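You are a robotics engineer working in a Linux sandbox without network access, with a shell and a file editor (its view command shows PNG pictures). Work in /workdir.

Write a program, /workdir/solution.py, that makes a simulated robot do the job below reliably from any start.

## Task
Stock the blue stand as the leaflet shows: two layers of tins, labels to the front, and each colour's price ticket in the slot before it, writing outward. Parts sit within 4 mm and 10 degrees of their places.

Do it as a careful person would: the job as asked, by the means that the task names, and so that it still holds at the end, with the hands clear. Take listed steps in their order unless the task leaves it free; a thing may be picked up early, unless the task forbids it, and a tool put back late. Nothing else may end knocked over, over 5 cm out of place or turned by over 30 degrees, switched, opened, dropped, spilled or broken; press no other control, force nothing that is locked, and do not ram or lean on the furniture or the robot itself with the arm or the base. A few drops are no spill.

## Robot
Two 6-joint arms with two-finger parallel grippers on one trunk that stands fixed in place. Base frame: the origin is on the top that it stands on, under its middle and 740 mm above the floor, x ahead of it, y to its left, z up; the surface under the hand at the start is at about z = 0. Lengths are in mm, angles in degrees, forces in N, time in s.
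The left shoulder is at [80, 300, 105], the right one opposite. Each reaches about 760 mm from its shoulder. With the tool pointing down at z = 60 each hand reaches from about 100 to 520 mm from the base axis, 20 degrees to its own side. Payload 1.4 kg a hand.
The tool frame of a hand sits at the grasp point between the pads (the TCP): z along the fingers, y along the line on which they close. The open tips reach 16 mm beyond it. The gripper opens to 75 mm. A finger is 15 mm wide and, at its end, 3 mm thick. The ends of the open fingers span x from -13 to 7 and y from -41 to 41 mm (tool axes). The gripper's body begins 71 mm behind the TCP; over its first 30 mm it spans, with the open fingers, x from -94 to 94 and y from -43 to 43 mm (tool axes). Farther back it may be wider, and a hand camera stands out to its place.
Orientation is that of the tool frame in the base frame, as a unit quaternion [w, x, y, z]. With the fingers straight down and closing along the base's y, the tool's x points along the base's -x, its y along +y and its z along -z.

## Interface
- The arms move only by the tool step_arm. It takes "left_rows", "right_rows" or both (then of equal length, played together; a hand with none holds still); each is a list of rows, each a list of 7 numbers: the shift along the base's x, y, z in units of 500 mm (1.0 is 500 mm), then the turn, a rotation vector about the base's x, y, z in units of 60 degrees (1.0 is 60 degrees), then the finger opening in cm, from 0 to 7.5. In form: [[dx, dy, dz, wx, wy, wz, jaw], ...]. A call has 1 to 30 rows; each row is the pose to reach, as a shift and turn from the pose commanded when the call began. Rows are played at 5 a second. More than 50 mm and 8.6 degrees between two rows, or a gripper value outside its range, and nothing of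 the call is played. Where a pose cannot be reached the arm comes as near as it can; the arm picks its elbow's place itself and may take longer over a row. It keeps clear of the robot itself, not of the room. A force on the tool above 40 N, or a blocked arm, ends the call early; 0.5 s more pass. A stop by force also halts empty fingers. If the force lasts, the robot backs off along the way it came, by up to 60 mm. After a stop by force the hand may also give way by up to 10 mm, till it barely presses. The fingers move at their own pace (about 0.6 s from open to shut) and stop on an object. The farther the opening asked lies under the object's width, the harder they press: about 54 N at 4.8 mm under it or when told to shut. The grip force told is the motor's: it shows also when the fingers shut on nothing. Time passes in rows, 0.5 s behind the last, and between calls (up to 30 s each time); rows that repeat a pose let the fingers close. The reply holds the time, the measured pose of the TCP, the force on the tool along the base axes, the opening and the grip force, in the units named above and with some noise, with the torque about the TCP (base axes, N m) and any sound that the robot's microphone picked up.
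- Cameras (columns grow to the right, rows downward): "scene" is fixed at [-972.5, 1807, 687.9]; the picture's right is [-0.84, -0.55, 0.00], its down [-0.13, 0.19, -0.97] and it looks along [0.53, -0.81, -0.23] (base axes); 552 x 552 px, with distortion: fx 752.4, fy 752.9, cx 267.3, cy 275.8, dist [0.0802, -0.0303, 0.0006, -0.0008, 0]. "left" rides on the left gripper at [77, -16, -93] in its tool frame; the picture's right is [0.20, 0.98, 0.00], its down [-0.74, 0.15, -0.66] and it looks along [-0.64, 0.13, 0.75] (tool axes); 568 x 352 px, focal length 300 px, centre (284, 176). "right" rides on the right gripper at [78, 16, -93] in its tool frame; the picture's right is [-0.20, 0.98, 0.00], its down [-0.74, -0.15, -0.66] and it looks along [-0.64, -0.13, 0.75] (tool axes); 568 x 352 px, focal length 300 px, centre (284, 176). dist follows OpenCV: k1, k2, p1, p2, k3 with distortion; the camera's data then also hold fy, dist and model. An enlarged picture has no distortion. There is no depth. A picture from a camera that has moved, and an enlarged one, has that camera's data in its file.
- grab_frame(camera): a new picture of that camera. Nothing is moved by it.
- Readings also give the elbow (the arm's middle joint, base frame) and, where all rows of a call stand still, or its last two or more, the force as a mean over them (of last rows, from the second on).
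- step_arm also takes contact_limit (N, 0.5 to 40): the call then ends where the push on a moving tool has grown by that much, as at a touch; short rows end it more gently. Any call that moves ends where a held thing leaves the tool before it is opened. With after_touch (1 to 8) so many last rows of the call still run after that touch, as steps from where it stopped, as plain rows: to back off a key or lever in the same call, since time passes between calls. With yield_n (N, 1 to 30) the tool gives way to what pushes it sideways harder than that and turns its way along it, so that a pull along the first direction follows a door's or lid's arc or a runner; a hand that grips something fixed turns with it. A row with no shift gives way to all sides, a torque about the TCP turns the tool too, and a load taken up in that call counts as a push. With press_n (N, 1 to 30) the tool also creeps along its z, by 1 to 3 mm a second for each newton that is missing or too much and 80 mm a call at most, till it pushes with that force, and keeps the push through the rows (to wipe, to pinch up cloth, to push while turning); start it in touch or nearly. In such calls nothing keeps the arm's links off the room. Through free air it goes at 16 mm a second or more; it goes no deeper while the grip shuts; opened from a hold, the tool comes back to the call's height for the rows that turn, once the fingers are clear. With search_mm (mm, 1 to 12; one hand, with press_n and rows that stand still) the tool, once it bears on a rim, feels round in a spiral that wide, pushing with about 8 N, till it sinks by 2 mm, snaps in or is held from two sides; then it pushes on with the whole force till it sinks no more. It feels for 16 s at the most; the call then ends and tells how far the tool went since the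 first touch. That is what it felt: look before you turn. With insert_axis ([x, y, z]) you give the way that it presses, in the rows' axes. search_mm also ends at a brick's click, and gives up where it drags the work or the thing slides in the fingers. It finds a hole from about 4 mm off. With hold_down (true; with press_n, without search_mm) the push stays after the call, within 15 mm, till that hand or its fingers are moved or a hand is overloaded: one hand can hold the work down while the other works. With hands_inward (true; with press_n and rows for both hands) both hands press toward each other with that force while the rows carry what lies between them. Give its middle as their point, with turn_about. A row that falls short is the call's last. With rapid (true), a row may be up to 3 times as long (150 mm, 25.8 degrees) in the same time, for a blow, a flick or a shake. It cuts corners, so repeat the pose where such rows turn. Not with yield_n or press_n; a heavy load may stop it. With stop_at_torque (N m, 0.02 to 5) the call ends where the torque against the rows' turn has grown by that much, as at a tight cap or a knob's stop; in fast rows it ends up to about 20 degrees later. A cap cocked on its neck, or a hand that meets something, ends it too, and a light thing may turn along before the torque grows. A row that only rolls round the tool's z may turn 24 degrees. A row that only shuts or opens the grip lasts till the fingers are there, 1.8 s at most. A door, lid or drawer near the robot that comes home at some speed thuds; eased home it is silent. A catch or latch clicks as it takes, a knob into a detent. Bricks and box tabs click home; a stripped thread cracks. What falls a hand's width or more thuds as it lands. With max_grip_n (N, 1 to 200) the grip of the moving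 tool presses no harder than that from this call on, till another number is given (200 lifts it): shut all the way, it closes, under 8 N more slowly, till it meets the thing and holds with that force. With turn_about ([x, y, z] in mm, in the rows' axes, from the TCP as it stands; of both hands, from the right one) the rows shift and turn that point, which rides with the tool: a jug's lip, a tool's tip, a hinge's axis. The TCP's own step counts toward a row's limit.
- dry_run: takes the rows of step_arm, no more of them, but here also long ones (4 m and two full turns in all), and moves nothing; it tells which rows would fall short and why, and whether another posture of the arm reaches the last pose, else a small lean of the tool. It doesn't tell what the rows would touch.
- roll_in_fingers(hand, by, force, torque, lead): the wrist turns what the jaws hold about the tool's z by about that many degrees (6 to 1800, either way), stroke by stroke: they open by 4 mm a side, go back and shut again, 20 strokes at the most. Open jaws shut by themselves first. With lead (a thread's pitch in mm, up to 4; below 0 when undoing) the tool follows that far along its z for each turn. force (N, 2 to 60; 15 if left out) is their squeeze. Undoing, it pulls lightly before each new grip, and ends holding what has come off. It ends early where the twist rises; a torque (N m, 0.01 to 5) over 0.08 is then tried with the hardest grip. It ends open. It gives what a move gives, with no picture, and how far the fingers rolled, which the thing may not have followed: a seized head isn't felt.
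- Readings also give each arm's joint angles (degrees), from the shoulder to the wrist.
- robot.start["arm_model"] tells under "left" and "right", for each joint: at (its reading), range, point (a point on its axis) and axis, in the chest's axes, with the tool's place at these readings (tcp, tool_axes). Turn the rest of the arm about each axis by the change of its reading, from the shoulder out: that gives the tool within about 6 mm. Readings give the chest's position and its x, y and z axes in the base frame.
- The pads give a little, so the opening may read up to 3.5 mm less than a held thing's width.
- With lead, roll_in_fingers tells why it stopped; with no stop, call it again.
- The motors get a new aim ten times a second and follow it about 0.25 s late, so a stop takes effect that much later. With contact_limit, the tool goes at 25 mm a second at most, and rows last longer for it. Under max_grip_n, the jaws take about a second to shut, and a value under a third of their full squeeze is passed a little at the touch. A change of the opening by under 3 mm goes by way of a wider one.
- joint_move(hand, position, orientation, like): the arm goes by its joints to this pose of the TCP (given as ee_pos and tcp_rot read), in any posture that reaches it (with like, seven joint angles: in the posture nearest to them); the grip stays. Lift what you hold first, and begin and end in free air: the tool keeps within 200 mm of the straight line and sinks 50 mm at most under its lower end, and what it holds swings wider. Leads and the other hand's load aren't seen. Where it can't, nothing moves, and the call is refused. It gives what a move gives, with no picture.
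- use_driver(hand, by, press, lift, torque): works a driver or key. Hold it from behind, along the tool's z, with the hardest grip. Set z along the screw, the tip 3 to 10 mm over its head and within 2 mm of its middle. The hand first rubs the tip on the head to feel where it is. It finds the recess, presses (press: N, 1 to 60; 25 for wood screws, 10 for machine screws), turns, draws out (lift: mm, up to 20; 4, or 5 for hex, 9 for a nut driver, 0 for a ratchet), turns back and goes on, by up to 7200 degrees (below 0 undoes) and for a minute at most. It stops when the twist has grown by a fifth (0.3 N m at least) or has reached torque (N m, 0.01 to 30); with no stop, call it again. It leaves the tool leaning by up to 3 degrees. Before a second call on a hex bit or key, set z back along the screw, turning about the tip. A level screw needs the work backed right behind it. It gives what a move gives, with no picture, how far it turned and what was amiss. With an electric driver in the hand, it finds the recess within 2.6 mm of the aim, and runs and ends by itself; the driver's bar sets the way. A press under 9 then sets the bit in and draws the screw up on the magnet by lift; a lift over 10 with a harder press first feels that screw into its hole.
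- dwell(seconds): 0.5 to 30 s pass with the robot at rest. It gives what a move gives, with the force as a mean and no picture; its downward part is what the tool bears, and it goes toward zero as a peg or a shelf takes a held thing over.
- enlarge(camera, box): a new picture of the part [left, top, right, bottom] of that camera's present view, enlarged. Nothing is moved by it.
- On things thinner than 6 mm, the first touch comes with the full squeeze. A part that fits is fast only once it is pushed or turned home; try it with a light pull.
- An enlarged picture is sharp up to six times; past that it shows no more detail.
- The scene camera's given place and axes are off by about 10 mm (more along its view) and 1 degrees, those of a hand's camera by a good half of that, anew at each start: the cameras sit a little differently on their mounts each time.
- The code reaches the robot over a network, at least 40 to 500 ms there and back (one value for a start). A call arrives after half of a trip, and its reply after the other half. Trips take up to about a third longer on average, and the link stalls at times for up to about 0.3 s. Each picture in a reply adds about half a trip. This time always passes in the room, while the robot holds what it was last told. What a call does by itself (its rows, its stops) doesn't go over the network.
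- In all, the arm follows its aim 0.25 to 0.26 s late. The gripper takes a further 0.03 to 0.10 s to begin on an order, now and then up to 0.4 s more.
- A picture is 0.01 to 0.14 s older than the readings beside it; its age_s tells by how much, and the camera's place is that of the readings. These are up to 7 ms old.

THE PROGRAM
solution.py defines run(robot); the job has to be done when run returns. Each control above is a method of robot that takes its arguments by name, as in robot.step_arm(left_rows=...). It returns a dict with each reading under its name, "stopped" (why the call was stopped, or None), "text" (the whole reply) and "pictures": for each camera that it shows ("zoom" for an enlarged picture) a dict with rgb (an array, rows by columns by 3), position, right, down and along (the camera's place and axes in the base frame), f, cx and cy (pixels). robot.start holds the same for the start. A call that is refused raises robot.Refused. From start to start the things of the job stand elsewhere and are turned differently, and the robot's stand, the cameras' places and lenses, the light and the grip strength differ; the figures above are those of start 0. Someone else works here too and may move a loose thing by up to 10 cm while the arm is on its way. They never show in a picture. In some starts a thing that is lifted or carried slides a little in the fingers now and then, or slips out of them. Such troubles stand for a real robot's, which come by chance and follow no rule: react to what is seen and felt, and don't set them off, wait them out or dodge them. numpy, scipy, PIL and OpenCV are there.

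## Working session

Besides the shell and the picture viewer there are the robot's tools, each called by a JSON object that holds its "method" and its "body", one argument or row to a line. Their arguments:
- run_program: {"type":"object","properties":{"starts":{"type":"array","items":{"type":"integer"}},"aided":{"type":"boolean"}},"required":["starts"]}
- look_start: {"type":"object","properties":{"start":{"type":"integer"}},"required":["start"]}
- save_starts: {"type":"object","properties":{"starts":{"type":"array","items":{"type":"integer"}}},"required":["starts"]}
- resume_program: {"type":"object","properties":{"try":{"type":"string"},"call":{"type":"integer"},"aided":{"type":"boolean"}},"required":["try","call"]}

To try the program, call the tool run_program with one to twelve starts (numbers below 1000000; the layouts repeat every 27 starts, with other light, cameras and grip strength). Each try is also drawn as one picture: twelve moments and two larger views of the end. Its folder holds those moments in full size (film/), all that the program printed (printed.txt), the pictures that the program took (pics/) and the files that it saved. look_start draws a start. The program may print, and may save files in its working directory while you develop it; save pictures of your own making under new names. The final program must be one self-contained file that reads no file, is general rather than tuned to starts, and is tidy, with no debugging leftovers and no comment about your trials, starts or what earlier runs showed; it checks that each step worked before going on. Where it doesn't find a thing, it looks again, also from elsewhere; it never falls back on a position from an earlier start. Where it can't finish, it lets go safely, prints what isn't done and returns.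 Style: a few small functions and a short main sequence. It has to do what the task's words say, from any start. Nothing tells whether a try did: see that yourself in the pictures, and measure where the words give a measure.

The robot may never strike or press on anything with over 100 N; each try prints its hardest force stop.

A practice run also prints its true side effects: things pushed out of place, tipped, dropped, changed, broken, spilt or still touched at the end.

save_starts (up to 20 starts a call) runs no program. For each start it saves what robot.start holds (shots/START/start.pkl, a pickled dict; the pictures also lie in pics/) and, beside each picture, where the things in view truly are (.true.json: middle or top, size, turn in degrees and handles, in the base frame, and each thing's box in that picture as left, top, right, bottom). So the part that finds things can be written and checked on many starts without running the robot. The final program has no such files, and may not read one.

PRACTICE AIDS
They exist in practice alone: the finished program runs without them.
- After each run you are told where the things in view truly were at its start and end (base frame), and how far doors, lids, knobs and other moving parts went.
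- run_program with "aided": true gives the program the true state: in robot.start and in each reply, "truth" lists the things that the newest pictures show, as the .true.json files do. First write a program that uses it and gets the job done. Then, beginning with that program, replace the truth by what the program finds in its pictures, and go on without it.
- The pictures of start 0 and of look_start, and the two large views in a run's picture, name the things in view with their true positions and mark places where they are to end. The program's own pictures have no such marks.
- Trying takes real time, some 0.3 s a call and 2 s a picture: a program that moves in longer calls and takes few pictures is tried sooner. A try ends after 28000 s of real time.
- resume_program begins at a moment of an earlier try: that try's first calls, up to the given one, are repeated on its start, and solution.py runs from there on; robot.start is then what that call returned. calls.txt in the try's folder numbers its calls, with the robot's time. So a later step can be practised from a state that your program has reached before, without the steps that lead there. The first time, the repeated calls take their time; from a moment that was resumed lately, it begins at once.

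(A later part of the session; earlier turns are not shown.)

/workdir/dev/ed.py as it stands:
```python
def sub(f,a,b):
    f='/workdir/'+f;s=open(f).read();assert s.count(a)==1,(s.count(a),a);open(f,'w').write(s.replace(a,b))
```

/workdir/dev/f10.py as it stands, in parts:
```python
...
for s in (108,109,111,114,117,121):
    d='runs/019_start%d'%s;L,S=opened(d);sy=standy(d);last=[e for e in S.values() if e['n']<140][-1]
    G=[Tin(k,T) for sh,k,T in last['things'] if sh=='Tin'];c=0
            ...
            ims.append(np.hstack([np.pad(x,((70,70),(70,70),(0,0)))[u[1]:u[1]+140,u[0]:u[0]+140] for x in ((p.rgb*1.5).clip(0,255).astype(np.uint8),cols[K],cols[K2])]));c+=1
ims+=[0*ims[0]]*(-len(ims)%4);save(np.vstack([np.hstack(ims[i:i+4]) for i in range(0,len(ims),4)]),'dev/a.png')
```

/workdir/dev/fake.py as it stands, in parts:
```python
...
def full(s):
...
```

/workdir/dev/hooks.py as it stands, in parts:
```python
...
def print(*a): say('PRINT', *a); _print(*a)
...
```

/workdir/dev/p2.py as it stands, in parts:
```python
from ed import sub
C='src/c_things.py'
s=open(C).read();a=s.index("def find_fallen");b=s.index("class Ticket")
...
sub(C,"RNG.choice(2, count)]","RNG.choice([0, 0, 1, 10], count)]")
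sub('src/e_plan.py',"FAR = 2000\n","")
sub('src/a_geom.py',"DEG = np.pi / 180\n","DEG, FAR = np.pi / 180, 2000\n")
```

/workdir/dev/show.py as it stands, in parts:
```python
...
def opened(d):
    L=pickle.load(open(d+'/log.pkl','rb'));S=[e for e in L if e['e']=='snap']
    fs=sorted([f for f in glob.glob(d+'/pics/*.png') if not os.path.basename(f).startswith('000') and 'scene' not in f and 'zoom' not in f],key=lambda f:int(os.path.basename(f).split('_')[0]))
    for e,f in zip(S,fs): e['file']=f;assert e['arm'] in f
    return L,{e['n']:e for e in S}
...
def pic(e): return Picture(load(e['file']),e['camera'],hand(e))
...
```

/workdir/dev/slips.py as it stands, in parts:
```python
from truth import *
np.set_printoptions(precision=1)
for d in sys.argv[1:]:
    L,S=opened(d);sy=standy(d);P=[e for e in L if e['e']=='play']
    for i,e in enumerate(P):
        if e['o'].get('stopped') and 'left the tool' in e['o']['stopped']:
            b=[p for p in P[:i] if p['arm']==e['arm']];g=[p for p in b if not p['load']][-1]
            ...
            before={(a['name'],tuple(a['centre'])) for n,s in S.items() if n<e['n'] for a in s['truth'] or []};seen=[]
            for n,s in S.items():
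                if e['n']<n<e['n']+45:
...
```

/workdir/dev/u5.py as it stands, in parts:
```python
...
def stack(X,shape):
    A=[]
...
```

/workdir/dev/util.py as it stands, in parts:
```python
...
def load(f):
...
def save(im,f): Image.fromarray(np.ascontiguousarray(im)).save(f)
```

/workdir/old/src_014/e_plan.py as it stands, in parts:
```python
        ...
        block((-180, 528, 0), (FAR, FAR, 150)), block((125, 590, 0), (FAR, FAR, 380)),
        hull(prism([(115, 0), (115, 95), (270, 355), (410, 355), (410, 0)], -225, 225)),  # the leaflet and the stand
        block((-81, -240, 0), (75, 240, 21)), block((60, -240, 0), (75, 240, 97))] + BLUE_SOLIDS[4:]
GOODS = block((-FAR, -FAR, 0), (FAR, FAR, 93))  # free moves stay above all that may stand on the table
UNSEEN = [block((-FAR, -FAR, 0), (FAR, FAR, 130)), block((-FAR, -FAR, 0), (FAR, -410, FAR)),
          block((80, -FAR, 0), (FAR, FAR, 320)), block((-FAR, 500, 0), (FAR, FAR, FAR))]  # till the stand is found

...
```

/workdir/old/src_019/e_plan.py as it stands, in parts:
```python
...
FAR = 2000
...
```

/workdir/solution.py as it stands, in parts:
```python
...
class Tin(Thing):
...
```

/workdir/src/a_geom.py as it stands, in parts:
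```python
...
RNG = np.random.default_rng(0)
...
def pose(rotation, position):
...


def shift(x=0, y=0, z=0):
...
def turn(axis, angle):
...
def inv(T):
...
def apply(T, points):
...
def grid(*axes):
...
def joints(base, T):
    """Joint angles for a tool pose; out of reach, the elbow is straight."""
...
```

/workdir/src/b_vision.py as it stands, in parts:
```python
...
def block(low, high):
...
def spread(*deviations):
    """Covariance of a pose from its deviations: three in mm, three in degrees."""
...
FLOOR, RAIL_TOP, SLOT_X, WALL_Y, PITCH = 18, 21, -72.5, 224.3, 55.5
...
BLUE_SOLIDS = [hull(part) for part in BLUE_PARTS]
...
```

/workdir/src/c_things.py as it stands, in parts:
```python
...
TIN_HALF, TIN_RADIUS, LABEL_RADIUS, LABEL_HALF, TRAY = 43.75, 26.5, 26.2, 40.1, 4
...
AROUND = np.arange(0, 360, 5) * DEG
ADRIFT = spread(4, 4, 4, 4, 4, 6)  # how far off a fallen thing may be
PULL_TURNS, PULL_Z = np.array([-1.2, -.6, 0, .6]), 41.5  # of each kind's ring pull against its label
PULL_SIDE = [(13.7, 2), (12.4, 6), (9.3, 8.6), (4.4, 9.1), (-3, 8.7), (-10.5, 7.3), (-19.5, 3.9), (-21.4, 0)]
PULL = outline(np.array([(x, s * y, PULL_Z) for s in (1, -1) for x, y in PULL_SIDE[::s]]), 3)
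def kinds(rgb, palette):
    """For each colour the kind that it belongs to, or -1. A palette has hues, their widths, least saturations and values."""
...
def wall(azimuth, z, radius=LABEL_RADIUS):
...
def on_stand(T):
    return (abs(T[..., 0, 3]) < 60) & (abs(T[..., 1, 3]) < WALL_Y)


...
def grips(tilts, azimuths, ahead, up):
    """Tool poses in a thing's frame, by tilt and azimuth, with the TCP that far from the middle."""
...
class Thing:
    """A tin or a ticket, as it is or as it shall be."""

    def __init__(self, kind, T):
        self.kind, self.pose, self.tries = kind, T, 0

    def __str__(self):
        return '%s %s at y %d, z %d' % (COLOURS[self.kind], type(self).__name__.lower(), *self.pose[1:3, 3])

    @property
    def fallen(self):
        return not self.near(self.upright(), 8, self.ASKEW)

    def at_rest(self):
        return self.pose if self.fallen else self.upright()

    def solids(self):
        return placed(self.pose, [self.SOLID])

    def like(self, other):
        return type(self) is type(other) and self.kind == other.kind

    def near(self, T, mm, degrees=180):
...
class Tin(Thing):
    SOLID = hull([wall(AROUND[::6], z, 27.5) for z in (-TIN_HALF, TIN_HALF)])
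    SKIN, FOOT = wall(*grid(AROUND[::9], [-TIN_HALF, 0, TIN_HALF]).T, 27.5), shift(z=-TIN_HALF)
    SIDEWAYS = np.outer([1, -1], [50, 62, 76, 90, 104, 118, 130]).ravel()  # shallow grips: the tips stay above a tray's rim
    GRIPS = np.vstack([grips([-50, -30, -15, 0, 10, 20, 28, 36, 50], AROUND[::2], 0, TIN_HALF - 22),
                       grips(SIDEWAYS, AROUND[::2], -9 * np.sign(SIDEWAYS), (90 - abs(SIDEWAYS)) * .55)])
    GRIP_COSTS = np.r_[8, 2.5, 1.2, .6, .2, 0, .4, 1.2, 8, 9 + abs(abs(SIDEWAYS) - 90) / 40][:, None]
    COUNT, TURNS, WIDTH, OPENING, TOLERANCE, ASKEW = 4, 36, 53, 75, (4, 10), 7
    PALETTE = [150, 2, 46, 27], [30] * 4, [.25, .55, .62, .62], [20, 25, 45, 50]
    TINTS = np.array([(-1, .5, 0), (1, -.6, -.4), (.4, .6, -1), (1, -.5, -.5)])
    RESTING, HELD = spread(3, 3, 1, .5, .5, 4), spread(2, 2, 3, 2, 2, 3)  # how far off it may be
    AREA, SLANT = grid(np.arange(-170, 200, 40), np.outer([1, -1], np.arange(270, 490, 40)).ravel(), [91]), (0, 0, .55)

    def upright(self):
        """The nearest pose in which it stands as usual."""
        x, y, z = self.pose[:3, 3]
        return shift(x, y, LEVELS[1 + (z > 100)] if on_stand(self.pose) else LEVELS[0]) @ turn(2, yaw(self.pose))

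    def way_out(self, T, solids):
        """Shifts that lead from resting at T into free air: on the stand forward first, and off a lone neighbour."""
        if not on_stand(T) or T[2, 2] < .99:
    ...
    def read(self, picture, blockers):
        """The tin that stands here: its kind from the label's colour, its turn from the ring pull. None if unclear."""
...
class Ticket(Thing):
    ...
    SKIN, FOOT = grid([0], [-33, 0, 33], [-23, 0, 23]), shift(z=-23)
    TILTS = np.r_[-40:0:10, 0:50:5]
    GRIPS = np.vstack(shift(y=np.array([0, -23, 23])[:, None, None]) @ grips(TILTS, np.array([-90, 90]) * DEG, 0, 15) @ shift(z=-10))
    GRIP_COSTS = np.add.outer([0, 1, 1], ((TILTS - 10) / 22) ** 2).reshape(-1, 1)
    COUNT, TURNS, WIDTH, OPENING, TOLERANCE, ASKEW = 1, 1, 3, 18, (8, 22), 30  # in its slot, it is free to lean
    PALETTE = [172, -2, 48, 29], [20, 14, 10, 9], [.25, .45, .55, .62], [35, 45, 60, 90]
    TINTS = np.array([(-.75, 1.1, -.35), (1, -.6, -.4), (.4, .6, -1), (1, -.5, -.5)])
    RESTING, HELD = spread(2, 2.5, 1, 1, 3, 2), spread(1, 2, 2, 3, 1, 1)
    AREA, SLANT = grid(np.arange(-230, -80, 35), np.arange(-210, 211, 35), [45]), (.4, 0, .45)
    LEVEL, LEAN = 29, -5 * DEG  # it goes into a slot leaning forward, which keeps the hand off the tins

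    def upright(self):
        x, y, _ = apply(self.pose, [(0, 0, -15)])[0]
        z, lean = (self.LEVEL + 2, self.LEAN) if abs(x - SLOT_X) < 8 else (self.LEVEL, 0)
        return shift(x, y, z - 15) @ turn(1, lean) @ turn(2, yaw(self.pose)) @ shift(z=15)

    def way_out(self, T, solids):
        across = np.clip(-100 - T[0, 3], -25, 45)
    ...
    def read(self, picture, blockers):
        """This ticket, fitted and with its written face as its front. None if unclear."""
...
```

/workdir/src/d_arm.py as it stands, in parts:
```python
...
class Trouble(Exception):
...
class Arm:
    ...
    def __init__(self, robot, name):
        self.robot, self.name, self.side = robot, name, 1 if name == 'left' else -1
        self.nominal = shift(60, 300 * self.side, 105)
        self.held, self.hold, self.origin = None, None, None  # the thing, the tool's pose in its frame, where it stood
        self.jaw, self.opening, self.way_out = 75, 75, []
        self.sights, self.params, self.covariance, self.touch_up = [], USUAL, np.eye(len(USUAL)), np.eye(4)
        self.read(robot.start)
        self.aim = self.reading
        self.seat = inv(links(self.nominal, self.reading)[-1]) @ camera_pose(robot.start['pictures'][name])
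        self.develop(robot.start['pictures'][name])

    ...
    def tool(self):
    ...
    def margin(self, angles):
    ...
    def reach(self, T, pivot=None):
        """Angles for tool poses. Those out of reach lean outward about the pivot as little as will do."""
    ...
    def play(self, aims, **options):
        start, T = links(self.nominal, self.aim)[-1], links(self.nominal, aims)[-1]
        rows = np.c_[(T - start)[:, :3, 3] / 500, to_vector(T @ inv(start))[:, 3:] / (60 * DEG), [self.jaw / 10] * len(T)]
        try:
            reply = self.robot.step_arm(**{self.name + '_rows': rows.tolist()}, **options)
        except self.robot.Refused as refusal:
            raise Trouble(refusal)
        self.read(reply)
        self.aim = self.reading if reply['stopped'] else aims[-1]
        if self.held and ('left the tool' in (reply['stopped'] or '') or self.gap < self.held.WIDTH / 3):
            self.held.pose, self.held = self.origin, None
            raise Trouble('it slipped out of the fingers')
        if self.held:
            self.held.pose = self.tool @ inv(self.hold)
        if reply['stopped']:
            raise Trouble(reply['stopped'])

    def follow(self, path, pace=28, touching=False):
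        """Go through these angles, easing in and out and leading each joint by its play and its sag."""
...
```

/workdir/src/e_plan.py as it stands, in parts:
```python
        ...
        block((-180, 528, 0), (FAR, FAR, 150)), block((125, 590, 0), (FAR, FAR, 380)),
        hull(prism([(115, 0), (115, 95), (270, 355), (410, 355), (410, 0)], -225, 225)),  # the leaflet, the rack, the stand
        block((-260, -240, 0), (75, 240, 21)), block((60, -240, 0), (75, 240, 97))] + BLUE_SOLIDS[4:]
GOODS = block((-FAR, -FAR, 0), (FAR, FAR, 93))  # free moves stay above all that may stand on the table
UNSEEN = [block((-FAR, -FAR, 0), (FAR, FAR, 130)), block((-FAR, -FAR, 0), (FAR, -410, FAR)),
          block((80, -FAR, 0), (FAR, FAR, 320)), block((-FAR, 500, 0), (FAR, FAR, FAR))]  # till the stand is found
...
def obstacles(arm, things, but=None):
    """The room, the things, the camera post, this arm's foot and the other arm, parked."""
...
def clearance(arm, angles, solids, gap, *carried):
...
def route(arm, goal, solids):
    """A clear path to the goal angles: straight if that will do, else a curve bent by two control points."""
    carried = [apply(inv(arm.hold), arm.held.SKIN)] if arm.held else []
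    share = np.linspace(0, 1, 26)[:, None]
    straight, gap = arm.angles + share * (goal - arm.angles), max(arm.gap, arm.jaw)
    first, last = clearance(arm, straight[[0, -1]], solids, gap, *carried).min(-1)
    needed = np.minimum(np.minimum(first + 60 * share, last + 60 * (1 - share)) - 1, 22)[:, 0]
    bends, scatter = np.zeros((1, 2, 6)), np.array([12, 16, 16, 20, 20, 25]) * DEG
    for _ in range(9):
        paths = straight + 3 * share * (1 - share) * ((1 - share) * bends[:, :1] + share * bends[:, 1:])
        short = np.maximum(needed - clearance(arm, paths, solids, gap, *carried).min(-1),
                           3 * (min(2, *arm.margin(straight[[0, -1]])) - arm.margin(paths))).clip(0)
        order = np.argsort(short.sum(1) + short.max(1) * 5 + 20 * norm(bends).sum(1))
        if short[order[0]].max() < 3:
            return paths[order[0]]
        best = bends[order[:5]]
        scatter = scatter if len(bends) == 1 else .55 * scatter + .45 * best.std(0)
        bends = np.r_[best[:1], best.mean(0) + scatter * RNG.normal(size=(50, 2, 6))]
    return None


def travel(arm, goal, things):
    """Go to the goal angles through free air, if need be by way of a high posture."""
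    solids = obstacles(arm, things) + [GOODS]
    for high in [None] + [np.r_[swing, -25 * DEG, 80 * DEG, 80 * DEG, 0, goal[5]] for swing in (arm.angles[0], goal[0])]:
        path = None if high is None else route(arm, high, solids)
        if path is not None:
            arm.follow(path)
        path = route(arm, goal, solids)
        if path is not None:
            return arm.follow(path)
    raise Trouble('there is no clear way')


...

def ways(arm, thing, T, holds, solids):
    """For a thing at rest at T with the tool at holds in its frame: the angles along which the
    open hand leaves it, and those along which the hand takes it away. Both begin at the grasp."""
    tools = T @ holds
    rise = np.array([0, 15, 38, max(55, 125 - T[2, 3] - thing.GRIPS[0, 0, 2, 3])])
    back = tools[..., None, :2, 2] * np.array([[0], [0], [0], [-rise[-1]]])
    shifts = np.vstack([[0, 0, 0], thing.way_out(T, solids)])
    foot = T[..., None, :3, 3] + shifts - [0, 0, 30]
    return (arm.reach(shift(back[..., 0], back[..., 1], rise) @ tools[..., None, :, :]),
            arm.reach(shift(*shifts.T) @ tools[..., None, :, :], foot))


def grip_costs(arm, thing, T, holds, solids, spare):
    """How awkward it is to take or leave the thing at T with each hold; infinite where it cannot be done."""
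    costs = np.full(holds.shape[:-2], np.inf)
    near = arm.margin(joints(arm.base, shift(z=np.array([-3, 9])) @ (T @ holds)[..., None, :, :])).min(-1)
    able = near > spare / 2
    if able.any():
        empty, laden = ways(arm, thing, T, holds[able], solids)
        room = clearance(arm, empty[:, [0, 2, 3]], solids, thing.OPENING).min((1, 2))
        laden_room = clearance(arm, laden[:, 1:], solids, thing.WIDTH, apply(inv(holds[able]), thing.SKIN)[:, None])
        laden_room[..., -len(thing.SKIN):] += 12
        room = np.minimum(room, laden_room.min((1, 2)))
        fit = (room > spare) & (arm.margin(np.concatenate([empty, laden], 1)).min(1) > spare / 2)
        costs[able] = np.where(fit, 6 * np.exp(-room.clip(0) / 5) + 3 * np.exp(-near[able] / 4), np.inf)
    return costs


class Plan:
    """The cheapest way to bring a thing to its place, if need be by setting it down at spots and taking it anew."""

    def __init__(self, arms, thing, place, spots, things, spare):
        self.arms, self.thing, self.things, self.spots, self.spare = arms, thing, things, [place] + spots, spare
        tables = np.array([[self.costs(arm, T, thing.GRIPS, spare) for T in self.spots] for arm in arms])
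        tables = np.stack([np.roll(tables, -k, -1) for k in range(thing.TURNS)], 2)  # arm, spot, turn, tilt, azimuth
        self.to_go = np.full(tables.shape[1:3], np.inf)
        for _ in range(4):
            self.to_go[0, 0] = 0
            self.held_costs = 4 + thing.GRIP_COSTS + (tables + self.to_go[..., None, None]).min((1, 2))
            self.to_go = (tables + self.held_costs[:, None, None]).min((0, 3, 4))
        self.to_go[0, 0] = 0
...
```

```bash
cd /workdir; export OMP_NUM_THREADS=1 PYTHONPATH=$PYTHONPATH:dev; python3 dev/slips.py runs/019_start* 2>&1 | cut -c1-260; cat dev/lib.py | head -40
```

```text
runs/019_start109 178 right gripped at [-0.3 28.8 81.7] call began [-0.3 28.8 81.7] ended [-20.9  30.5 189.1] stopped in row 11  / 11 None 0.0, 0.0, 1.0]] stopped in row 11 (right hand): the held thing left the tool; the commanded pose is now the measured one
runs/019_start117 539 right gripped at [ -50.8 -290.9   69.5] call began [ -50.8 -290.9   69.5] ended [ -51.3 -287.   165.4] stopped in row 10  / 11 None 0.0, 0.0, 1.0]] stopped in row 10 (right hand): the held thing left the tool; the commanded pose is now th
     543 chili sardine tin [ -47. -289.   48.] -26.0 {'size': [54.0, 54.0, 88.0], 'tilt': 0, 'foot_top_z': [4.0, 92.0]}
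     564 chili sardine tin [  0.  28. 149.] 0.0 {'size': [54.0, 54.0, 88.0], 'tilt': 0, 'foot_top_z': [106.0, 193.0]}
     579 chili sardine tin [  0.  84. 149.] 1.0 {'size': [54.0, 54.0, 88.0], 'tilt': 0, 'foot_top_z': [106.0, 193.0]}
runs/019_start133 87 right gripped at [  83.1 -452.2   68.9] call began [  80.6 -452.   174.5] ended [ 134.  -394.8  304.8] stopped in row 9 ( / 16 None .0]] heard: thud stopped in row 9 (right hand): the held thing left the tool; the commanded pose is now the
     90 sardine tin [  33. -437.   31.] 25.0 {'size': [54.0, 54.0, 88.0], 'tilt': 90, 'foot_top_z': [-7.0, 68.0]}
     90 chili sardine tin [   2. -393.   48.] 69.0 {'size': [54.0, 54.0, 88.0], 'tilt': 0, 'foot_top_z': [4.0, 91.0]}
runs/019_start133 316 right gripped at [   8.6 -326.7   69. ] call began [  10.1 -325.4  174.1] ended [  63.8 -123.9  201.6] stopped in row 10  / 17 None 0.0, 0.0, 1.0]] stopped in row 10 (right hand): the held thing left the tool; the commanded pose is now th
     319 chili sardine tin [ -15. -273.   52.] -64.0 {'size': [54.0, 54.0, 88.0], 'tilt': 52, 'foot_top_z': [0.0, 103.0]}
     319 chili sardine tin [ -70. -287.   48.] -26.0 {'size': [54.0, 54.0, 88.0], 'tilt': 0, 'foot_top_z': [4.0, 91.0]}
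import sys;sys.path.insert(0,'/workdir/dev')
from util import *
import time
for f in sorted(glob.glob('/workdir/src/[a-z]_*.py')): exec(compile(open(f).read(),f,'exec'))
def fingers(gap):
    v = np.vstack([box((-11, 0, 15), (5, 3, 16)), box((-88, 0, -80), (14, 22, -62))]) + [0, gap / 2, 0]
    return [v, v * [1, -1, 1]]
BASE={'left':shift(60,300,105),'right':shift(60,-300,105)}
def draw(pic,M,edges,ok=None,k=2,im=None):
    if im is None: im=cv2.resize(pic.rgb.clip(0,255).astype(np.uint8),None,fx=k,fy=k,interpolation=cv2.INTER_CUBIC)
    for i,u in enumerate(pic.pixels(apply(M,edges[:,:3]))):
        if abs(u).max()<3000: cv2.circle(im,tuple(np.round(((u+.5)*k-.5)*8).astype(int)),8,(0,255,0) if ok is None or len(ok)!=len(edges) or ok[i] else (255,0,0),-1,cv2.LINE_AA,3)
    return im
KIND={'sardine tin':0,'chili sardine tin':1,'corned beef tin':2,'meat loaf tin':3}
def things(L):
    T={}
    for e in L:
        t=e['truth'];t=t['things'] if isinstance(t,dict) else t
        for a in t or []: T[tuple(a['centre'])]=a
    return list(T.values())
def cam_of(e,x):
    k=4+12*(e['arm']=='right');mt=e['mount']@from_vector(x[k+6:k+12]);S=shift(*x[:3])@turn(2,x[3])
    C=S@inv(e['M']) if 'M' in e else links(BASE[e['arm']],e['q']+x[k:k+6])[-1]@mt
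    return C,mt
Q=[];_refine=refine
def refine(*a):
    r=_refine(*a);Q.append((r[2].sum(),r[2].mean()));return r
```

```bash
cd /workdir; export OMP_NUM_THREADS=1 PYTHONPATH=$PYTHONPATH:dev; cat > /tmp/q.py <<'E'
from truth import *
import collections
R=collections.defaultdict(list)
for d in sorted(glob.glob('runs/019*'))+sorted(glob.glob('runs/018*')):
    L,S=opened(d)
    for f in L:
        if f['e']=='fit' and f['held']: R[f['shape'],f['kind'],f['cov'][0,0]>10].append(f['q'][1])
for k,v in sorted(R.items()): print(k,len(v),np.percentile(v,[0,2,10,50,90]).round(2))
E
python3 /tmp/q.py; for s in 108 110; do tail -12 runs/019_start$s/say.txt | cut -c1-200; done
```

```text
('Ticket', 0, np.False_) 14 [0.83 0.84 0.88 0.98 1.  ]
('Ticket', 1, np.False_) 14 [0.93 0.94 0.97 1.   1.  ]
('Ticket', 2, np.False_) 16 [0.94 0.94 0.95 1.   1.  ]
('Ticket', 3, np.False_) 14 [0.89 0.91 0.95 1.   1.  ]
('Tin', np.int64(0), np.False_) 90 [0.27 0.27 0.53 0.75 0.84]
('Tin', np.int64(0), np.True_) 7 [0.21 0.22 0.25 0.3  0.39]
('Tin', np.int64(1), np.False_) 51 [0.65 0.68 0.79 0.85 0.9 ]
('Tin', np.int64(2), np.False_) 82 [0.68 0.76 0.78 0.83 0.89]
('Tin', np.int64(3), np.False_) 81 [0.78 0.8  0.82 0.86 0.89]
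 776 268 PRINT not done: green tin at y 138, z 149
 776 268 PRINT not done: red tin at y 83, z 149
 776 268 PRINT not done: red tin at y 27, z 149
 776 268 PRINT not done: yellow tin at y -27, z 149
 776 268 PRINT not done: yellow tin at y -83, z 149
 776 268 PRINT not done: orange tin at y -138, z 149
 776 268 PRINT not done: orange tin at y -194, z 149
 776 268 PRINT not done: green ticket at y 166, z 30
 776 268 PRINT not done: red ticket at y 55, z 30
 776 268 PRINT not done: yellow ticket at y -55, z 30
 776 268 PRINT not done: orange ticket at y -166, z 30
 776 268 cpu 91
  File "solution.py", line 1191, in complete
    self.fill(goals)
    ~~~~~~~~~^^^^^^^
  File "solution.py", line 1186, in fill
    self.advance(goal, goals)
    ~~~~~~~~~~~~^^^^^^^^^^^^^
  File "solution.py", line 1164, in advance
    goals.insert(goals.index(self.missing(goals)[:2][-1]), goals.pop(goals.index(goal)))
                             ~~~~~~~~~~~~~~~~~~~~~~~^^^^
IndexError: list index out of range

 850 325 cpu 118
```

```bash
cd /workdir; grep -n -v "^.\{9\}      miss" runs/019_start108/say.txt | sed -n '40,90p' | cut -c1-170; echo; grep -v "^.\{9\}      miss" runs/019_start110/say.txt | tail -48 | head -36 | cut -c1-170
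```

```text
59: 744 257    hold [-0.  0.  0.  0.  0.  0.] (73, 0.3) touch [-0.4  0.   0.2]
60: 748 258 PRINT leave: something is in the way
61: 754 261    hold [-0.  0.  0.  0.  0.  0.] (71, 0.29) touch [0.2 0.6 0.1]
62: 758 262 PRINT leave: something is in the way
63: 760 263 PRINT stopped: the green tin at y 128, z 130 cannot be set down
64: 765 265    hold [-0.  0.  0.  0.  0.  0.] (73, 0.31) touch [-0.1  0.2 -0.4]
65: 769 266 PRINT leave: something is in the way
66: 776 268 PRINT not done: green tin at y 138, z 61
67: 776 268 PRINT not done: red tin at y 83, z 61
68: 776 268 PRINT not done: red tin at y 27, z 61
69: 776 268 PRINT not done: yellow tin at y -27, z 61
70: 776 268 PRINT not done: green tin at y 194, z 149
71: 776 268 PRINT not done: green tin at y 138, z 149
72: 776 268 PRINT not done: red tin at y 83, z 149
73: 776 268 PRINT not done: red tin at y 27, z 149
74: 776 268 PRINT not done: yellow tin at y -27, z 149
75: 776 268 PRINT not done: yellow tin at y -83, z 149
76: 776 268 PRINT not done: orange tin at y -138, z 149
77: 776 268 PRINT not done: orange tin at y -194, z 149
78: 776 268 PRINT not done: green ticket at y 166, z 30
79: 776 268 PRINT not done: red ticket at y 55, z 30
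80: 776 268 PRINT not done: yellow ticket at y -55, z 30
81: 776 268 PRINT not done: orange ticket at y -166, z 30
82: 776 268 cpu 91

 567 205 take r Tin green (-2.9 195.0 61.4 y2.4 t0.1) tilt 20 True gap 52.6
 568 207    hold [-0.4 -0.3 -0.4  0.5 -0.1  0.4] (168, 0.74) touch [-0.3  0.9  0.6]
 572 209    hold [ 1.4  1.2 -0.5  0.5 -0.8  0.9] (152, 0.68) touch [-0.1  0.   0.5]
 583 216    left at (-1.6 192.9 60.3 y-1.2 t0.1) (152, 0.72) OK 
 604 222 take r Tin yellow (-104.2 -444.3 46.7 y-25.6 t0.3) tilt 28 True gap 52.5
 608 224    hold [-0.3  0.3 -0.3 -0.1  0.  -0.1] (207, 0.84) touch [-0.   0.1  0.1]
 612 226    hold [ 0.1 -0.2 -0.3  0.1  0.   0.1] (200, 0.82) touch [ 0.6  0.2 -0.1]
 621 231    left at (0.3 -28.7 60.6 y-0.1 t0.4) (191, 0.83) OK 
 638 236 take r Tin green (45.0 -456.7 46.5 y-26.3 t0.2) tilt 36 True gap 52.6
 646 239    hold [-0.4  1.5 -0.2 -0.8 -0.3 -0.2] (172, 0.84) touch [ 0.1 -0.3  0.3]
 649 241    hold [-0.  -0.1  0.  -0.   0.   0. ] (160, 0.78) touch [-0.  -0.7 -0.4]
 663 250    left at (1.7 83.7 60.3 y60.8 t0.5) (154, 0.79) relay 
 683 256 take l Tin green (1.7 83.7 60.3 y60.8 t0.5) tilt 20 True gap 52.4
 687 258    hold [-0.2  0.4  0.2 -0.9 -0.4 -0.1] (200, 0.83) touch [0.2 0.3 0.7]
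 691 260    hold [ 0.1  0.2  0.1  0.2 -0.1  0.2] (176, 0.77) touch [ 0.1 -0.1  0.4]
 702 267    left at (0.7 138.2 60.9 y-1.7 t0.9) (96, 0.67) OK 
 724 273 take r Tin red (-26.0 -408.8 48.7 y63.9 t0.4) tilt 20 True gap 52.6
 731 275    hold [-0.3  0.4 -0.1 -0.4 -0.  -0.2] (219, 0.88) touch [-0.4  0.5  0. ]
 736 278    hold [ 0.  -0.  -0.1 -0.  -0.   0. ] (207, 0.84) touch [ 0.3  1.2 -0.6]
 747 285    left at (-1.4 26.8 61.5 y0.6 t0.2) (210, 0.83) OK 
 765 290 take r Tin red (-17.9 -325.8 49.0 y-27.1 t0.5) tilt 10 True gap 52.5
 770 292    hold [ 0.2  0.8  0.1  0.2 -0.2  0. ] (200, 0.9) touch [-0.3 -0.   0.3]
 774 294    hold [ 0.1 -0.1  0.  -0.  -0.1 -0.2] (160, 0.87) touch [-0.3 -0.   0. ]
 781 299    left at (-0.3 84.3 60.3 y1.5 t0.3) (120, 0.79) OK 
 816 309 inspect 4 views [[0.4], [0.2], [0.5], [3.0], [0.8], [0.4], [0.6], [0.4]]
 833 314 take l Tin green (-2.3 192.3 60.8 y-3.2 t0.4) tilt 20 True gap 52.8
 836 316    hold [-0.1 -0.2  0.3 -0.5 -0.4 -0. ] (199, 0.82) touch [-0.9 -0.6  0.4]
 839 318    hold [ 0.8 -1.1 -0.4 -0.3 -0.5  0.5] (156, 0.64) touch [ 0.3 -0.   0.4]
 850 325    left at (-2.3 196.1 61.8 y-0.2 t0.3) (159, 0.72) MISS 
 850 325 Traceback (most recent call last):
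  File "solution.py", line 1353, in run
    try: _run(Spy(robot))
         ~~~~^^^^^^^^^^^^
  File "solution.py", line 1267, in run
    job.complete(farthest_first(lower, job.arms))
    ~~~~~~~~~~~~^^^^^^^^^^^^^^^^^^^^^^^^^^^^^^^^^
```

```bash
cd /workdir; export OMP_NUM_THREADS=1 PYTHONPATH=$PYTHONPATH:dev; cat > /tmp/e.py <<'E'
from ed import sub
c='src/c_things.py'
sub(c,"PALETTE = [150, 2, 46, 27], [30] * 4, [.25, .55, .62, .62], [20, 25, 45, 50]","PALETTE = [120, 2, 46, 27], [65, 30, 12, 30], [.12, .55, .62, .62], [10, 25, 45, 50]")
sub(c,"return (abs(T[..., 0, 3]) < 60) & (abs(T[..., 1, 3]) < WALL_Y)","return (abs(T[..., 0, 3] + 12) < 73) & (abs(T[..., 1, 3]) < WALL_Y)")
sub(c,"wall(*grid(AROUND[::9], [-TIN_HALF, 0, TIN_HALF]).T, 27.5)","wall(*grid(AROUND[::9], np.linspace(-1, 1, 5) * TIN_HALF).T, 27.5)")
sub(c,"""    AREA, SLANT = grid(np.arange(-170, 200, 40), np.outer([1, -1], np.arange(270, 490, 40)).ravel(), [91]), (0, 0, .55)
""","""    AREA = np.vstack([grid(np.arange(-170, 200, 40), np.outer([1, -1], np.arange(270, 490, 40)).ravel(), [91], [1]), TABLE_TOP])
    SLANT = 0, 0, .55
""")
sub(c,"""    AREA, SLANT = grid(np.arange(-230, -80, 35), np.arange(-210, 211, 35), [45]), (.4, 0, .45)
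""","""    AREA = np.vstack([grid(np.arange(-230, -80, 35), np.arange(-210, 211, 35), [45], [1]), TABLE_TOP * [1, 1, 1, .3]])
    SLANT = .4, 0, .45
""")
sub(c,"""ADRIFT = spread(4, 4, 4, 4, 4, 6)  # how far off a fallen thing may be
""","""ADRIFT = spread(4, 4, 4, 4, 4, 6)  # how far off a fallen thing may be
TABLE_TOP = grid(np.arange(-250, 331, 58), np.arange(-480, 481, 60), [40], [.15])  # places to look at, with their weights
""")
d='src/d_arm.py'
sub(d,"""        self.jaw, self.opening, self.way_out = 75, 75, []
""","""        self.lost, self.jaw, self.opening, self.way_out = None, 75, 75, []
""")
sub(d,"""            self.held.pose, self.held = self.origin, None
""","""            self.lost, self.held = (self.held, np.array([self.held.pose[:2, 3], self.tool[:2, 3]])), None
""")
sub(d,"""    @property
    def base(self):""","""    @property
    def carried(self):
        return apply(inv(self.hold), self.held.SKIN) if self.held else np.zeros((0, 3))

    @property
    def base(self):""")
e='src/e_plan.py'
sub(e,"""  # the leaflet, the rack, the stand
        block((-260, -240, 0), (75, 240, 21)), block((60, -240, 0), (75, 240, 97))] + BLUE_SOLIDS[4:]
GOODS = block((-FAR, -FAR, 0), (FAR, FAR, 93))  # free moves stay above all that may stand on the table
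""","""  # the leaflet and the stand
        block((60, -240, 0), (75, 240, 97))] + BLUE_SOLIDS[4:]
RIMS = block((-FAR, -FAR, -FAR), (FAR, FAR, 16))  # the fingers stay above the trays and the rack,
GOODS = block((-FAR, -FAR, -FAR), (FAR, FAR, 93))  # free moves above all that may stand on the table
""")
sub(e,"""    carried = [apply(inv(arm.hold), arm.held.SKIN)] if arm.held else []
""","")
sub(e,"solids, gap, *carried).min(-1)\n    needed","solids, gap, arm.carried).min(-1)\n    needed")
sub(e,"clearance(arm, paths, solids, gap, *carried)","clearance(arm, paths, solids, gap, arm.carried)")
sub(e,"""    solids = obstacles(arm, things) + [GOODS]
    for high""","""    solids, sunk = obstacles(arm, things) + [GOODS], -clearance(arm, arm.angles, [GOODS], arm.gap, arm.carried).min()
    if sunk > 0:
        arm.follow(arm.reach(shift(z=np.linspace(0, sunk + 14, 4)[1:]) @ arm.tool), 13)
    for high""")
s=open(e).read();i=s.index('def ways(')
open(e,'w').write(s[:i]+'''def ways(arm, thing, T, holds, solids):
    """For a thing at rest at T with the tool at holds in its frame: the angles along which the
    open hand leaves it, and those along which the hand takes it away. Both begin at the grasp."""
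    tools = T @ holds
    rise = np.maximum(55, 16 - clearance(arm, joints(arm.base, tools), [GOODS], thing.OPENING).min(-1))[..., None]
    back = -tools[..., None, :2, 2] * (rise.clip(max=73) * [0, 0, 0, 1])[..., None]
    shifts = np.vstack([[0, 0, 0], thing.way_out(T, solids)])
    foot = T[..., None, :3, 3] + shifts - [0, 0, 30]
    return (arm.reach(shift(back[..., 0], back[..., 1], [0, 15, 38, 0] + rise * [0, 0, 0, 1]) @ tools[..., None, :, :]),
            arm.reach(shift(*shifts.T) @ tools[..., None, :, :], foot))


def grip_costs(arm, thing, T, holds, solids, spare):
    """How awkward it is to take or leave the thing at T with each hold; infinite where it cannot be done."""
    costs, tools = np.full(holds.shape[:-2], np.inf), T @ holds
    near = arm.margin(joints(arm.base, shift(z=np.array([-3, 9])) @ tools[..., None, :, :])).min(-1)
    able = (near > spare / 2) & (abs(tools[..., 2, 1]) < thing.SKEW)
    if able.any():
        empty, laden = ways(arm, thing, T, holds[able], solids)
        room = clearance(arm, empty[:, [0, 2, 3]], solids + [RIMS], thing.OPENING).min((1, 2))
        laden_room = clearance(arm, laden[:, 1:], solids, thing.WIDTH, apply(inv(holds[able]), thing.SKIN)[:, None])
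        laden_room[..., -len(thing.SKIN):] += 12
        room = np.minimum(room, laden_room.min((1, 2)))
        fit = (room > spare) & (arm.margin(np.concatenate([empty, laden], 1)).min(1) > spare / 2)
        costs[able] = np.where(fit, 6 * np.exp(-room.clip(0) / 5) + 3 * np.exp(-near[able] / 4), np.inf)
    return costs


class Plan:
    """The cheapest way to bring a thing to one of the spots, if need be by setting it down at others and taking it anew.
    For each spot, and each of the thing's turns on it, ends tells what it costs to leave it there for good."""

    def __init__(self, arms, thing, spots, ends, things, spare):
        self.arms, self.thing, self.things, self.spots, self.spare = arms, thing, things, spots, spare
        usable = (thing.GRIP_COSTS[:, 0] < 9) | thing.fallen
        self.grips, self.to_go = thing.GRIPS[usable], ends
        tables = np.array([[self.costs(arm, T, self.grips, spare) for T in spots] for arm in arms])
        tables = np.stack([np.roll(tables, -k, -1) for k in range(thing.TURNS)], 2)  # arm, spot, turn, tilt, azimuth
        for _ in range(4):
            self.held_costs = 4 + thing.GRIP_COSTS[usable] + (tables + self.to_go[..., None, None]).min((1, 2))
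            self.to_go = np.minimum(ends, (tables + self.held_costs[:, None, None]).min((0, 3, 4)))

    def costs(self, arm, T, holds, spare):
        return grip_costs(arm, self.thing, T, holds, obstacles(arm, self.things, self.thing), spare)

    def taking(self):
        """The whole cost, and the arm and hold with which to take the thing where it is."""
        costs = self.held_costs + [self.costs(arm, self.thing.at_rest(), self.grips, self.spare) for arm in self.arms]
        costs += RNG.uniform(0, .05, costs.shape)
        arm, tilt, azimuth = np.unravel_index(costs.argmin(), costs.shape)
        return costs.min(), self.arms[arm], self.grips[tilt, azimuth]

    def leaving(self, arm):
        """Where to set the thing down, as the arm holds it now."""
        turns = turn(2, np.arange(self.thing.TURNS) * 2 * np.pi / self.thing.TURNS)
        for spare in min(self.spare, 1.5) - 1, -3:
            costs = np.minimum(self.to_go, 99) + [self.costs(arm, T, turns @ arm.hold, spare) for T in self.spots]
            if np.isfinite(costs.min()):
                spot, k = np.unravel_index(costs.argmin(), costs.shape)
                return self.spots[spot] @ turns[k]
        raise Trouble('there is nowhere to set it down')
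''')
E
python3 /tmp/e.py; python3 dev/f9.py f;  python3 dev/f9.py u
```

```text
90 0 hint [ -0.25 -42.09   2.21] [ 0.89 -0.45  0.07] [-0.23 -0.59 -0.77] True
95 0 SURE [-1.8   1.95 -0.39] [-0.91 -0.42  0.01] [-0.23  0.53  0.82] True
106 0 SURE [-1.26  0.74  1.27] [-0.91 -0.42  0.  ] [-0.24  0.52  0.82] True
132 0 hint [-14.48  12.    39.38] [ 0.75 -0.59 -0.29] [ 0.3   0.71 -0.64] True
153 0 SURE [-1.08 -0.5   0.21] [-0.91 -0.42  0.01] [-0.22  0.48  0.85] True
156 0 hint [ 56.23 -22.01   2.85] [-0.11 -0.99  0.09] [ 0.41 -0.12 -0.9 ] True
161 0 SURE [-1.37  0.34  1.42] [-0.9  -0.43  0.01] [-0.22  0.48  0.85] True
182 0 hint [51.08  9.22 19.26] [ 0.09 -0.79  0.61] [ 0.06 -0.6  -0.79] True
219 0 SURE [0.06 0.49 1.  ] [-0.9  -0.43 -0.  ] [-0.23  0.47  0.85] True
255 0 SURE [-0.74  0.96  1.04] [-0.91 -0.42  0.  ] [-0.22  0.48  0.85] True
598 0 SURE [-0.76 -2.17 -0.14] [-0.91 -0.42  0.01] [-0.18  0.41  0.89] True
763 0 SURE [ 6.46 -4.19 -3.13] [-0.9  -0.43 -0.02] [-0.21  0.4   0.89] True
1039 0 SURE [ 0.95 -2.1   1.08] [-0.91 -0.42 -0.  ] [-0.19  0.4   0.89] True
1388 0 SURE [ 0.56 -2.23  0.43] [-0.91 -0.43  0.01] [-0.18  0.41  0.89] True
1570 0 hint [14.2  37.66 -0.2 ] [-0.25  0.97 -0.04] [-0.72 -0.21 -0.66] True
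1790 0 SURE [ 0.89 -1.72 -0.68] [-0.91 -0.42  0.  ] [-0.19  0.41  0.89] True
1953 0 hint [15.96 40.75 -0.05] [-0.31  0.95 -0.05] [-0.63 -0.24 -0.74] True
2106 0 SURE [ 0.8  -1.87 -1.21] [-0.91 -0.42 -0.  ] [-0.19  0.4   0.9 ] True
2288 0 SURE [-1.64 -2.65 -2.12] [-0.9  -0.42  0.05] [-0.15  0.43  0.89] True
2463 0 hint [-52.99  11.89   2.39] [-0.4   0.91  0.1 ] [-0.91 -0.41  0.08] True
2640 0 SURE [ 3.89 -1.22 -5.36] [-0.9  -0.43 -0.06] [-0.25  0.41  0.88] True
2819 0 hint [-30.71  29.62  12.35] [0.04 0.93 0.37] [ 0.99  0.01 -0.13] True
3036 0 SURE [ 0.89 -2.33 -0.31] [-0.9  -0.43 -0.01] [-0.2   0.41  0.89] True
3196 0 SURE [ 0.2  -3.18 -3.5 ] [-0.91 -0.41  0.01] [-0.17  0.4   0.9 ] True
319 1 SURE [ 0.83  0.7  -0.65] [-0.42  0.67  0.61] [ 0.16 -0.61  0.78] True
321 1 hint [ 10.14  -5.7  -13.76] [-0.17  0.96  0.23] [-0.11 -0.25  0.96] True
323 1 SURE [ 0.18  0.26 -0.2 ] [-0.42  0.67  0.61] [ 0.15 -0.61  0.78] True
330 1 hint [-17.58 -16.03  -6.19] [-0.62  0.7   0.35] [0.62 0.16 0.77] True
333 1 hint [ 39.13 -17.78 -21.87] [ 0.38 -0.93 -0.02] [-0.01  0.02 -1.  ] True
337 1 hint [  3.18  -0.97 -17.09] [-0.54  0.84  0.05] [-0.53 -0.3  -0.79] True
355 1 hint [-70.32  35.55  77.06] [ 0.97  0.24 -0.01] [ 0.18 -0.76 -0.63] True
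362 1 SURE [-0.28  0.38 -0.09] [-0.43  0.66  0.61] [ 0.16 -0.61  0.77] True
382 1 SURE [-0.92 -0.4  -0.37] [-0.41  0.67  0.62] [ 0.17 -0.61  0.77] True
385 1 hint [ 26.68 -48.83  -0.38] [-0.05 -0.26  0.97] [0.99 0.1  0.08] True
461 1 SURE [ 0.3   0.43 -0.22] [-0.42  0.67  0.61] [ 0.16 -0.61  0.78] True
466 1 hint [ 31.89 -19.25 -20.77] [ 0.54 -0.84  0.01] [-0.18 -0.13 -0.98] True
470 1 hint [ 47.57 -16.65 -17.39] [ 0.21 -0.98  0.07] [ 0.44  0.03 -0.9 ] True
474 1 SURE [ 1.19  1.69 -4.  ] [-0.42  0.69  0.59] [ 0.14 -0.59  0.79] True
479 1 SURE [-0.4   0.46 -0.7 ] [-0.43  0.66  0.62] [ 0.17 -0.61  0.77] True
539 1 hint [ -2.62 -18.31  -8.67] [-0.91  0.42 -0.02] [-0.41 -0.87  0.28] True
579 1 SURE [-0.92  0.63 -0.54] [-0.88  0.47  0.  ] [-0.46 -0.87  0.2 ] True
582 1 SURE [-1.1  -0.26  0.82] [-0.89  0.46  0.01] [-0.45 -0.87  0.19] True
601 1 SURE [-1.99  0.06 -3.56] [-0.87  0.49  0.03] [-0.47 -0.86  0.18] True
603 1 SURE [-0.72  0.87 -1.51] [-0.89  0.46  0.01] [-0.45 -0.87  0.19] True
605 1 SURE [-0.54  0.44 -1.22] [-0.89  0.46  0.01] [-0.45 -0.87  0.19] True
633 1 SURE [-0.96  0.51  0.13] [-0.89  0.46  0.01] [-0.45 -0.87  0.18] True
640 1 hint [-16.78 -40.72   1.51] [-0.9   0.44  0.06] [ 0.23  0.58 -0.79] True
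643 1 SURE [-0.55  0.02  0.3 ] [-0.88  0.47 -0.  ] [-0.46 -0.87  0.19] True
645 1 SURE [-0.8  -0.26 -0.23] [-0.89  0.46  0.01] [-0.45 -0.87  0.19] True
647 1 SURE [-0.45  0.17 -0.91] [-0.88  0.47  0.  ] [-0.46 -0.87  0.19] True
649 1 SURE [-0.74  0.17 -0.71] [-0.89  0.46  0.01] [-0.45 -0.87  0.2 ] True
651 1 SURE [-0.45  0.34 -0.02] [-0.89  0.46  0.  ] [-0.45 -0.87  0.19] True
676 1 SURE [-0.14 -0.16 -1.25] [-0.88  0.47 -0.  ] [-0.46 -0.87  0.18] True
678 1 SURE [-0.82 -0.31 -1.01] [-0.88  0.47  0.01] [-0.46 -0.87  0.19] True
845 1 hint [-0.74  0.02 -0.69] [-0.88  0.47  0.  ] [ 0.18  0.34 -0.92] True
1025 1 SURE [ 0.18  0.15 -0.82] [-0.88  0.47  0.01] [-0.46 -0.87  0.17] True
1166 1 SURE [-0.8  -0.01 -0.64] [-0.89  0.46  0.01] [-0.45 -0.87  0.18] True
1307 1 hint [ 49.97 -37.13   6.39] [ 0.7  -0.69  0.19] [ 0.18 -0.09 -0.98] True
1521 1 SURE [ 0.62 -0.33  0.23] [-0.88  0.47 -0.  ] [-0.46 -0.87  0.18] True
1663 1 SURE [-1.22  0.06 -1.35] [-0.89  0.45  0.01] [-0.44 -0.87  0.19] True
1805 1 SURE [-0.15 -0.26  0.07] [-0.88  0.47 -0.01] [-0.46 -0.87  0.18] True
2004 1 SURE [ 0.49 -0.48  0.34] [-0.88  0.47 -0.01] [-0.46 -0.87  0.18] True
2140 1 SURE [-0.12  0.47 -0.19] [-0.89  0.46 -0.02] [-0.45 -0.87  0.18] True
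2301 1 hint [ 11.6  -19.55  21.59] [ 0.02 -0.77  0.64] [ 0.12 -0.63 -0.77] True
2461 1 SURE [ 0.27 -0.06  0.2 ] [-0.88  0.47 -0.01] [-0.46 -0.87  0.17] True
2640 1 SURE [-3.15  0.37  1.48] [-0.9   0.43  0.07] [-0.41 -0.89  0.19] True
2766 1 hint [ -9.   -37.78   1.07] [-0.96  0.27 -0.04] [ 0.2   0.62 -0.76] True
2945 1 SURE [-0.73  0.59 -1.55] [-0.89  0.45  0.02] [-0.44 -0.88  0.19] True
3100 1 SURE [-0.99  0.01 -0.74] [-0.88  0.47  0.01] [-0.46 -0.87  0.18] True
183 3 SURE [-13.53 -26.09  -0.03] [ 0.  1. -0.] [ 0.52 -0.   -0.85] True
188 3 SURE [-13.62 -26.21   0.72] [-0.    1.    0.01] [ 0.52  0.01 -0.86] True
190 3 SURE [-13.32 -25.84  -1.21] [-0.01  1.    0.01] [ 0.5   0.02 -0.86] True
195 3 SURE [-13.11 -25.23  -1.98] [-0.    1.    0.01] [ 0.52  0.01 -0.85] True
211 3 hint [-12.55 -26.96  -1.18] [ 0.01  1.   -0.  ] [0.39 0.   0.92] True
218 3 hint [-25.     4.12   4.25] [-0.89  0.45  0.11] [ 0.06 -0.12  0.99] True
258 3 hint [  0.21 -32.32   6.72] [ 0.02  0.99 -0.16] [-0.69  0.13  0.71] True
276 3 hint [  2.19 -33.03   5.27] [ 0.09  0.99 -0.11] [-0.75  0.14  0.64] True
297 3 SURE [ -1.61 -13.49  -2.37] [0.07 1.   0.02] [ 0.13  0.01 -0.99] True
[(0, 'badhint', 15), (0, 'clean', 7), (0, 'falsehint', 15), (0, 'hint', 6), (0, 'none', 2), (1, 'badhint', 2), (1, 'clean', 20), (1, 'falsehint', 1), (1, 'good', 2), (1, 'hint', 3), (1, 'none', 5), (2, 'badhint', 2), (2, 'clean', 21), (2, 'falsehint', 1), (2, 'good', 4), (2, 'hint', 11), (2, 'none', 1), (3, 'badhint', 1), (3, 'clean', 10), (3, 'good', 6), (3, 'hint', 3), (3, 'none', 2)]
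```

```bash
cd /workdir; export OMP_NUM_THREADS=1 PYTHONPATH=$PYTHONPATH:dev; cat > /tmp/q.py <<'E'
from truth import *
ims=[]
for s in (108,111,114,117,121,110,133,109):
    L,S=opened('runs/019_start%d'%s)
    E=[e for e in S.values() if e['n']>60 and e['held'] is None]
    for e in (E[3],E[len(E)//3]):
        p=pic(e);im=p.rgb.clip(0,255).astype(np.uint8)
        m=kinds(cv2.GaussianBlur(p.rgb,(0,0),1),Tin.PALETTE)==0
        im[m]=(im[m]*.4+np.array([255,0,255])*.6).astype(np.uint8);cv2.putText(im,'%d %d'%(s,e['n']),(5,25),0,.8,(255,255,0),2);ims.append(cv2.resize(im,None,fx=.7,fy=.7,interpolation=cv2.INTER_AREA))
save(np.vstack([np.hstack(ims[i:i+4]) for i in range(0,16,4)]),'dev/a.png')
E
python3 /tmp/q.py
```

```text
(no output)
```

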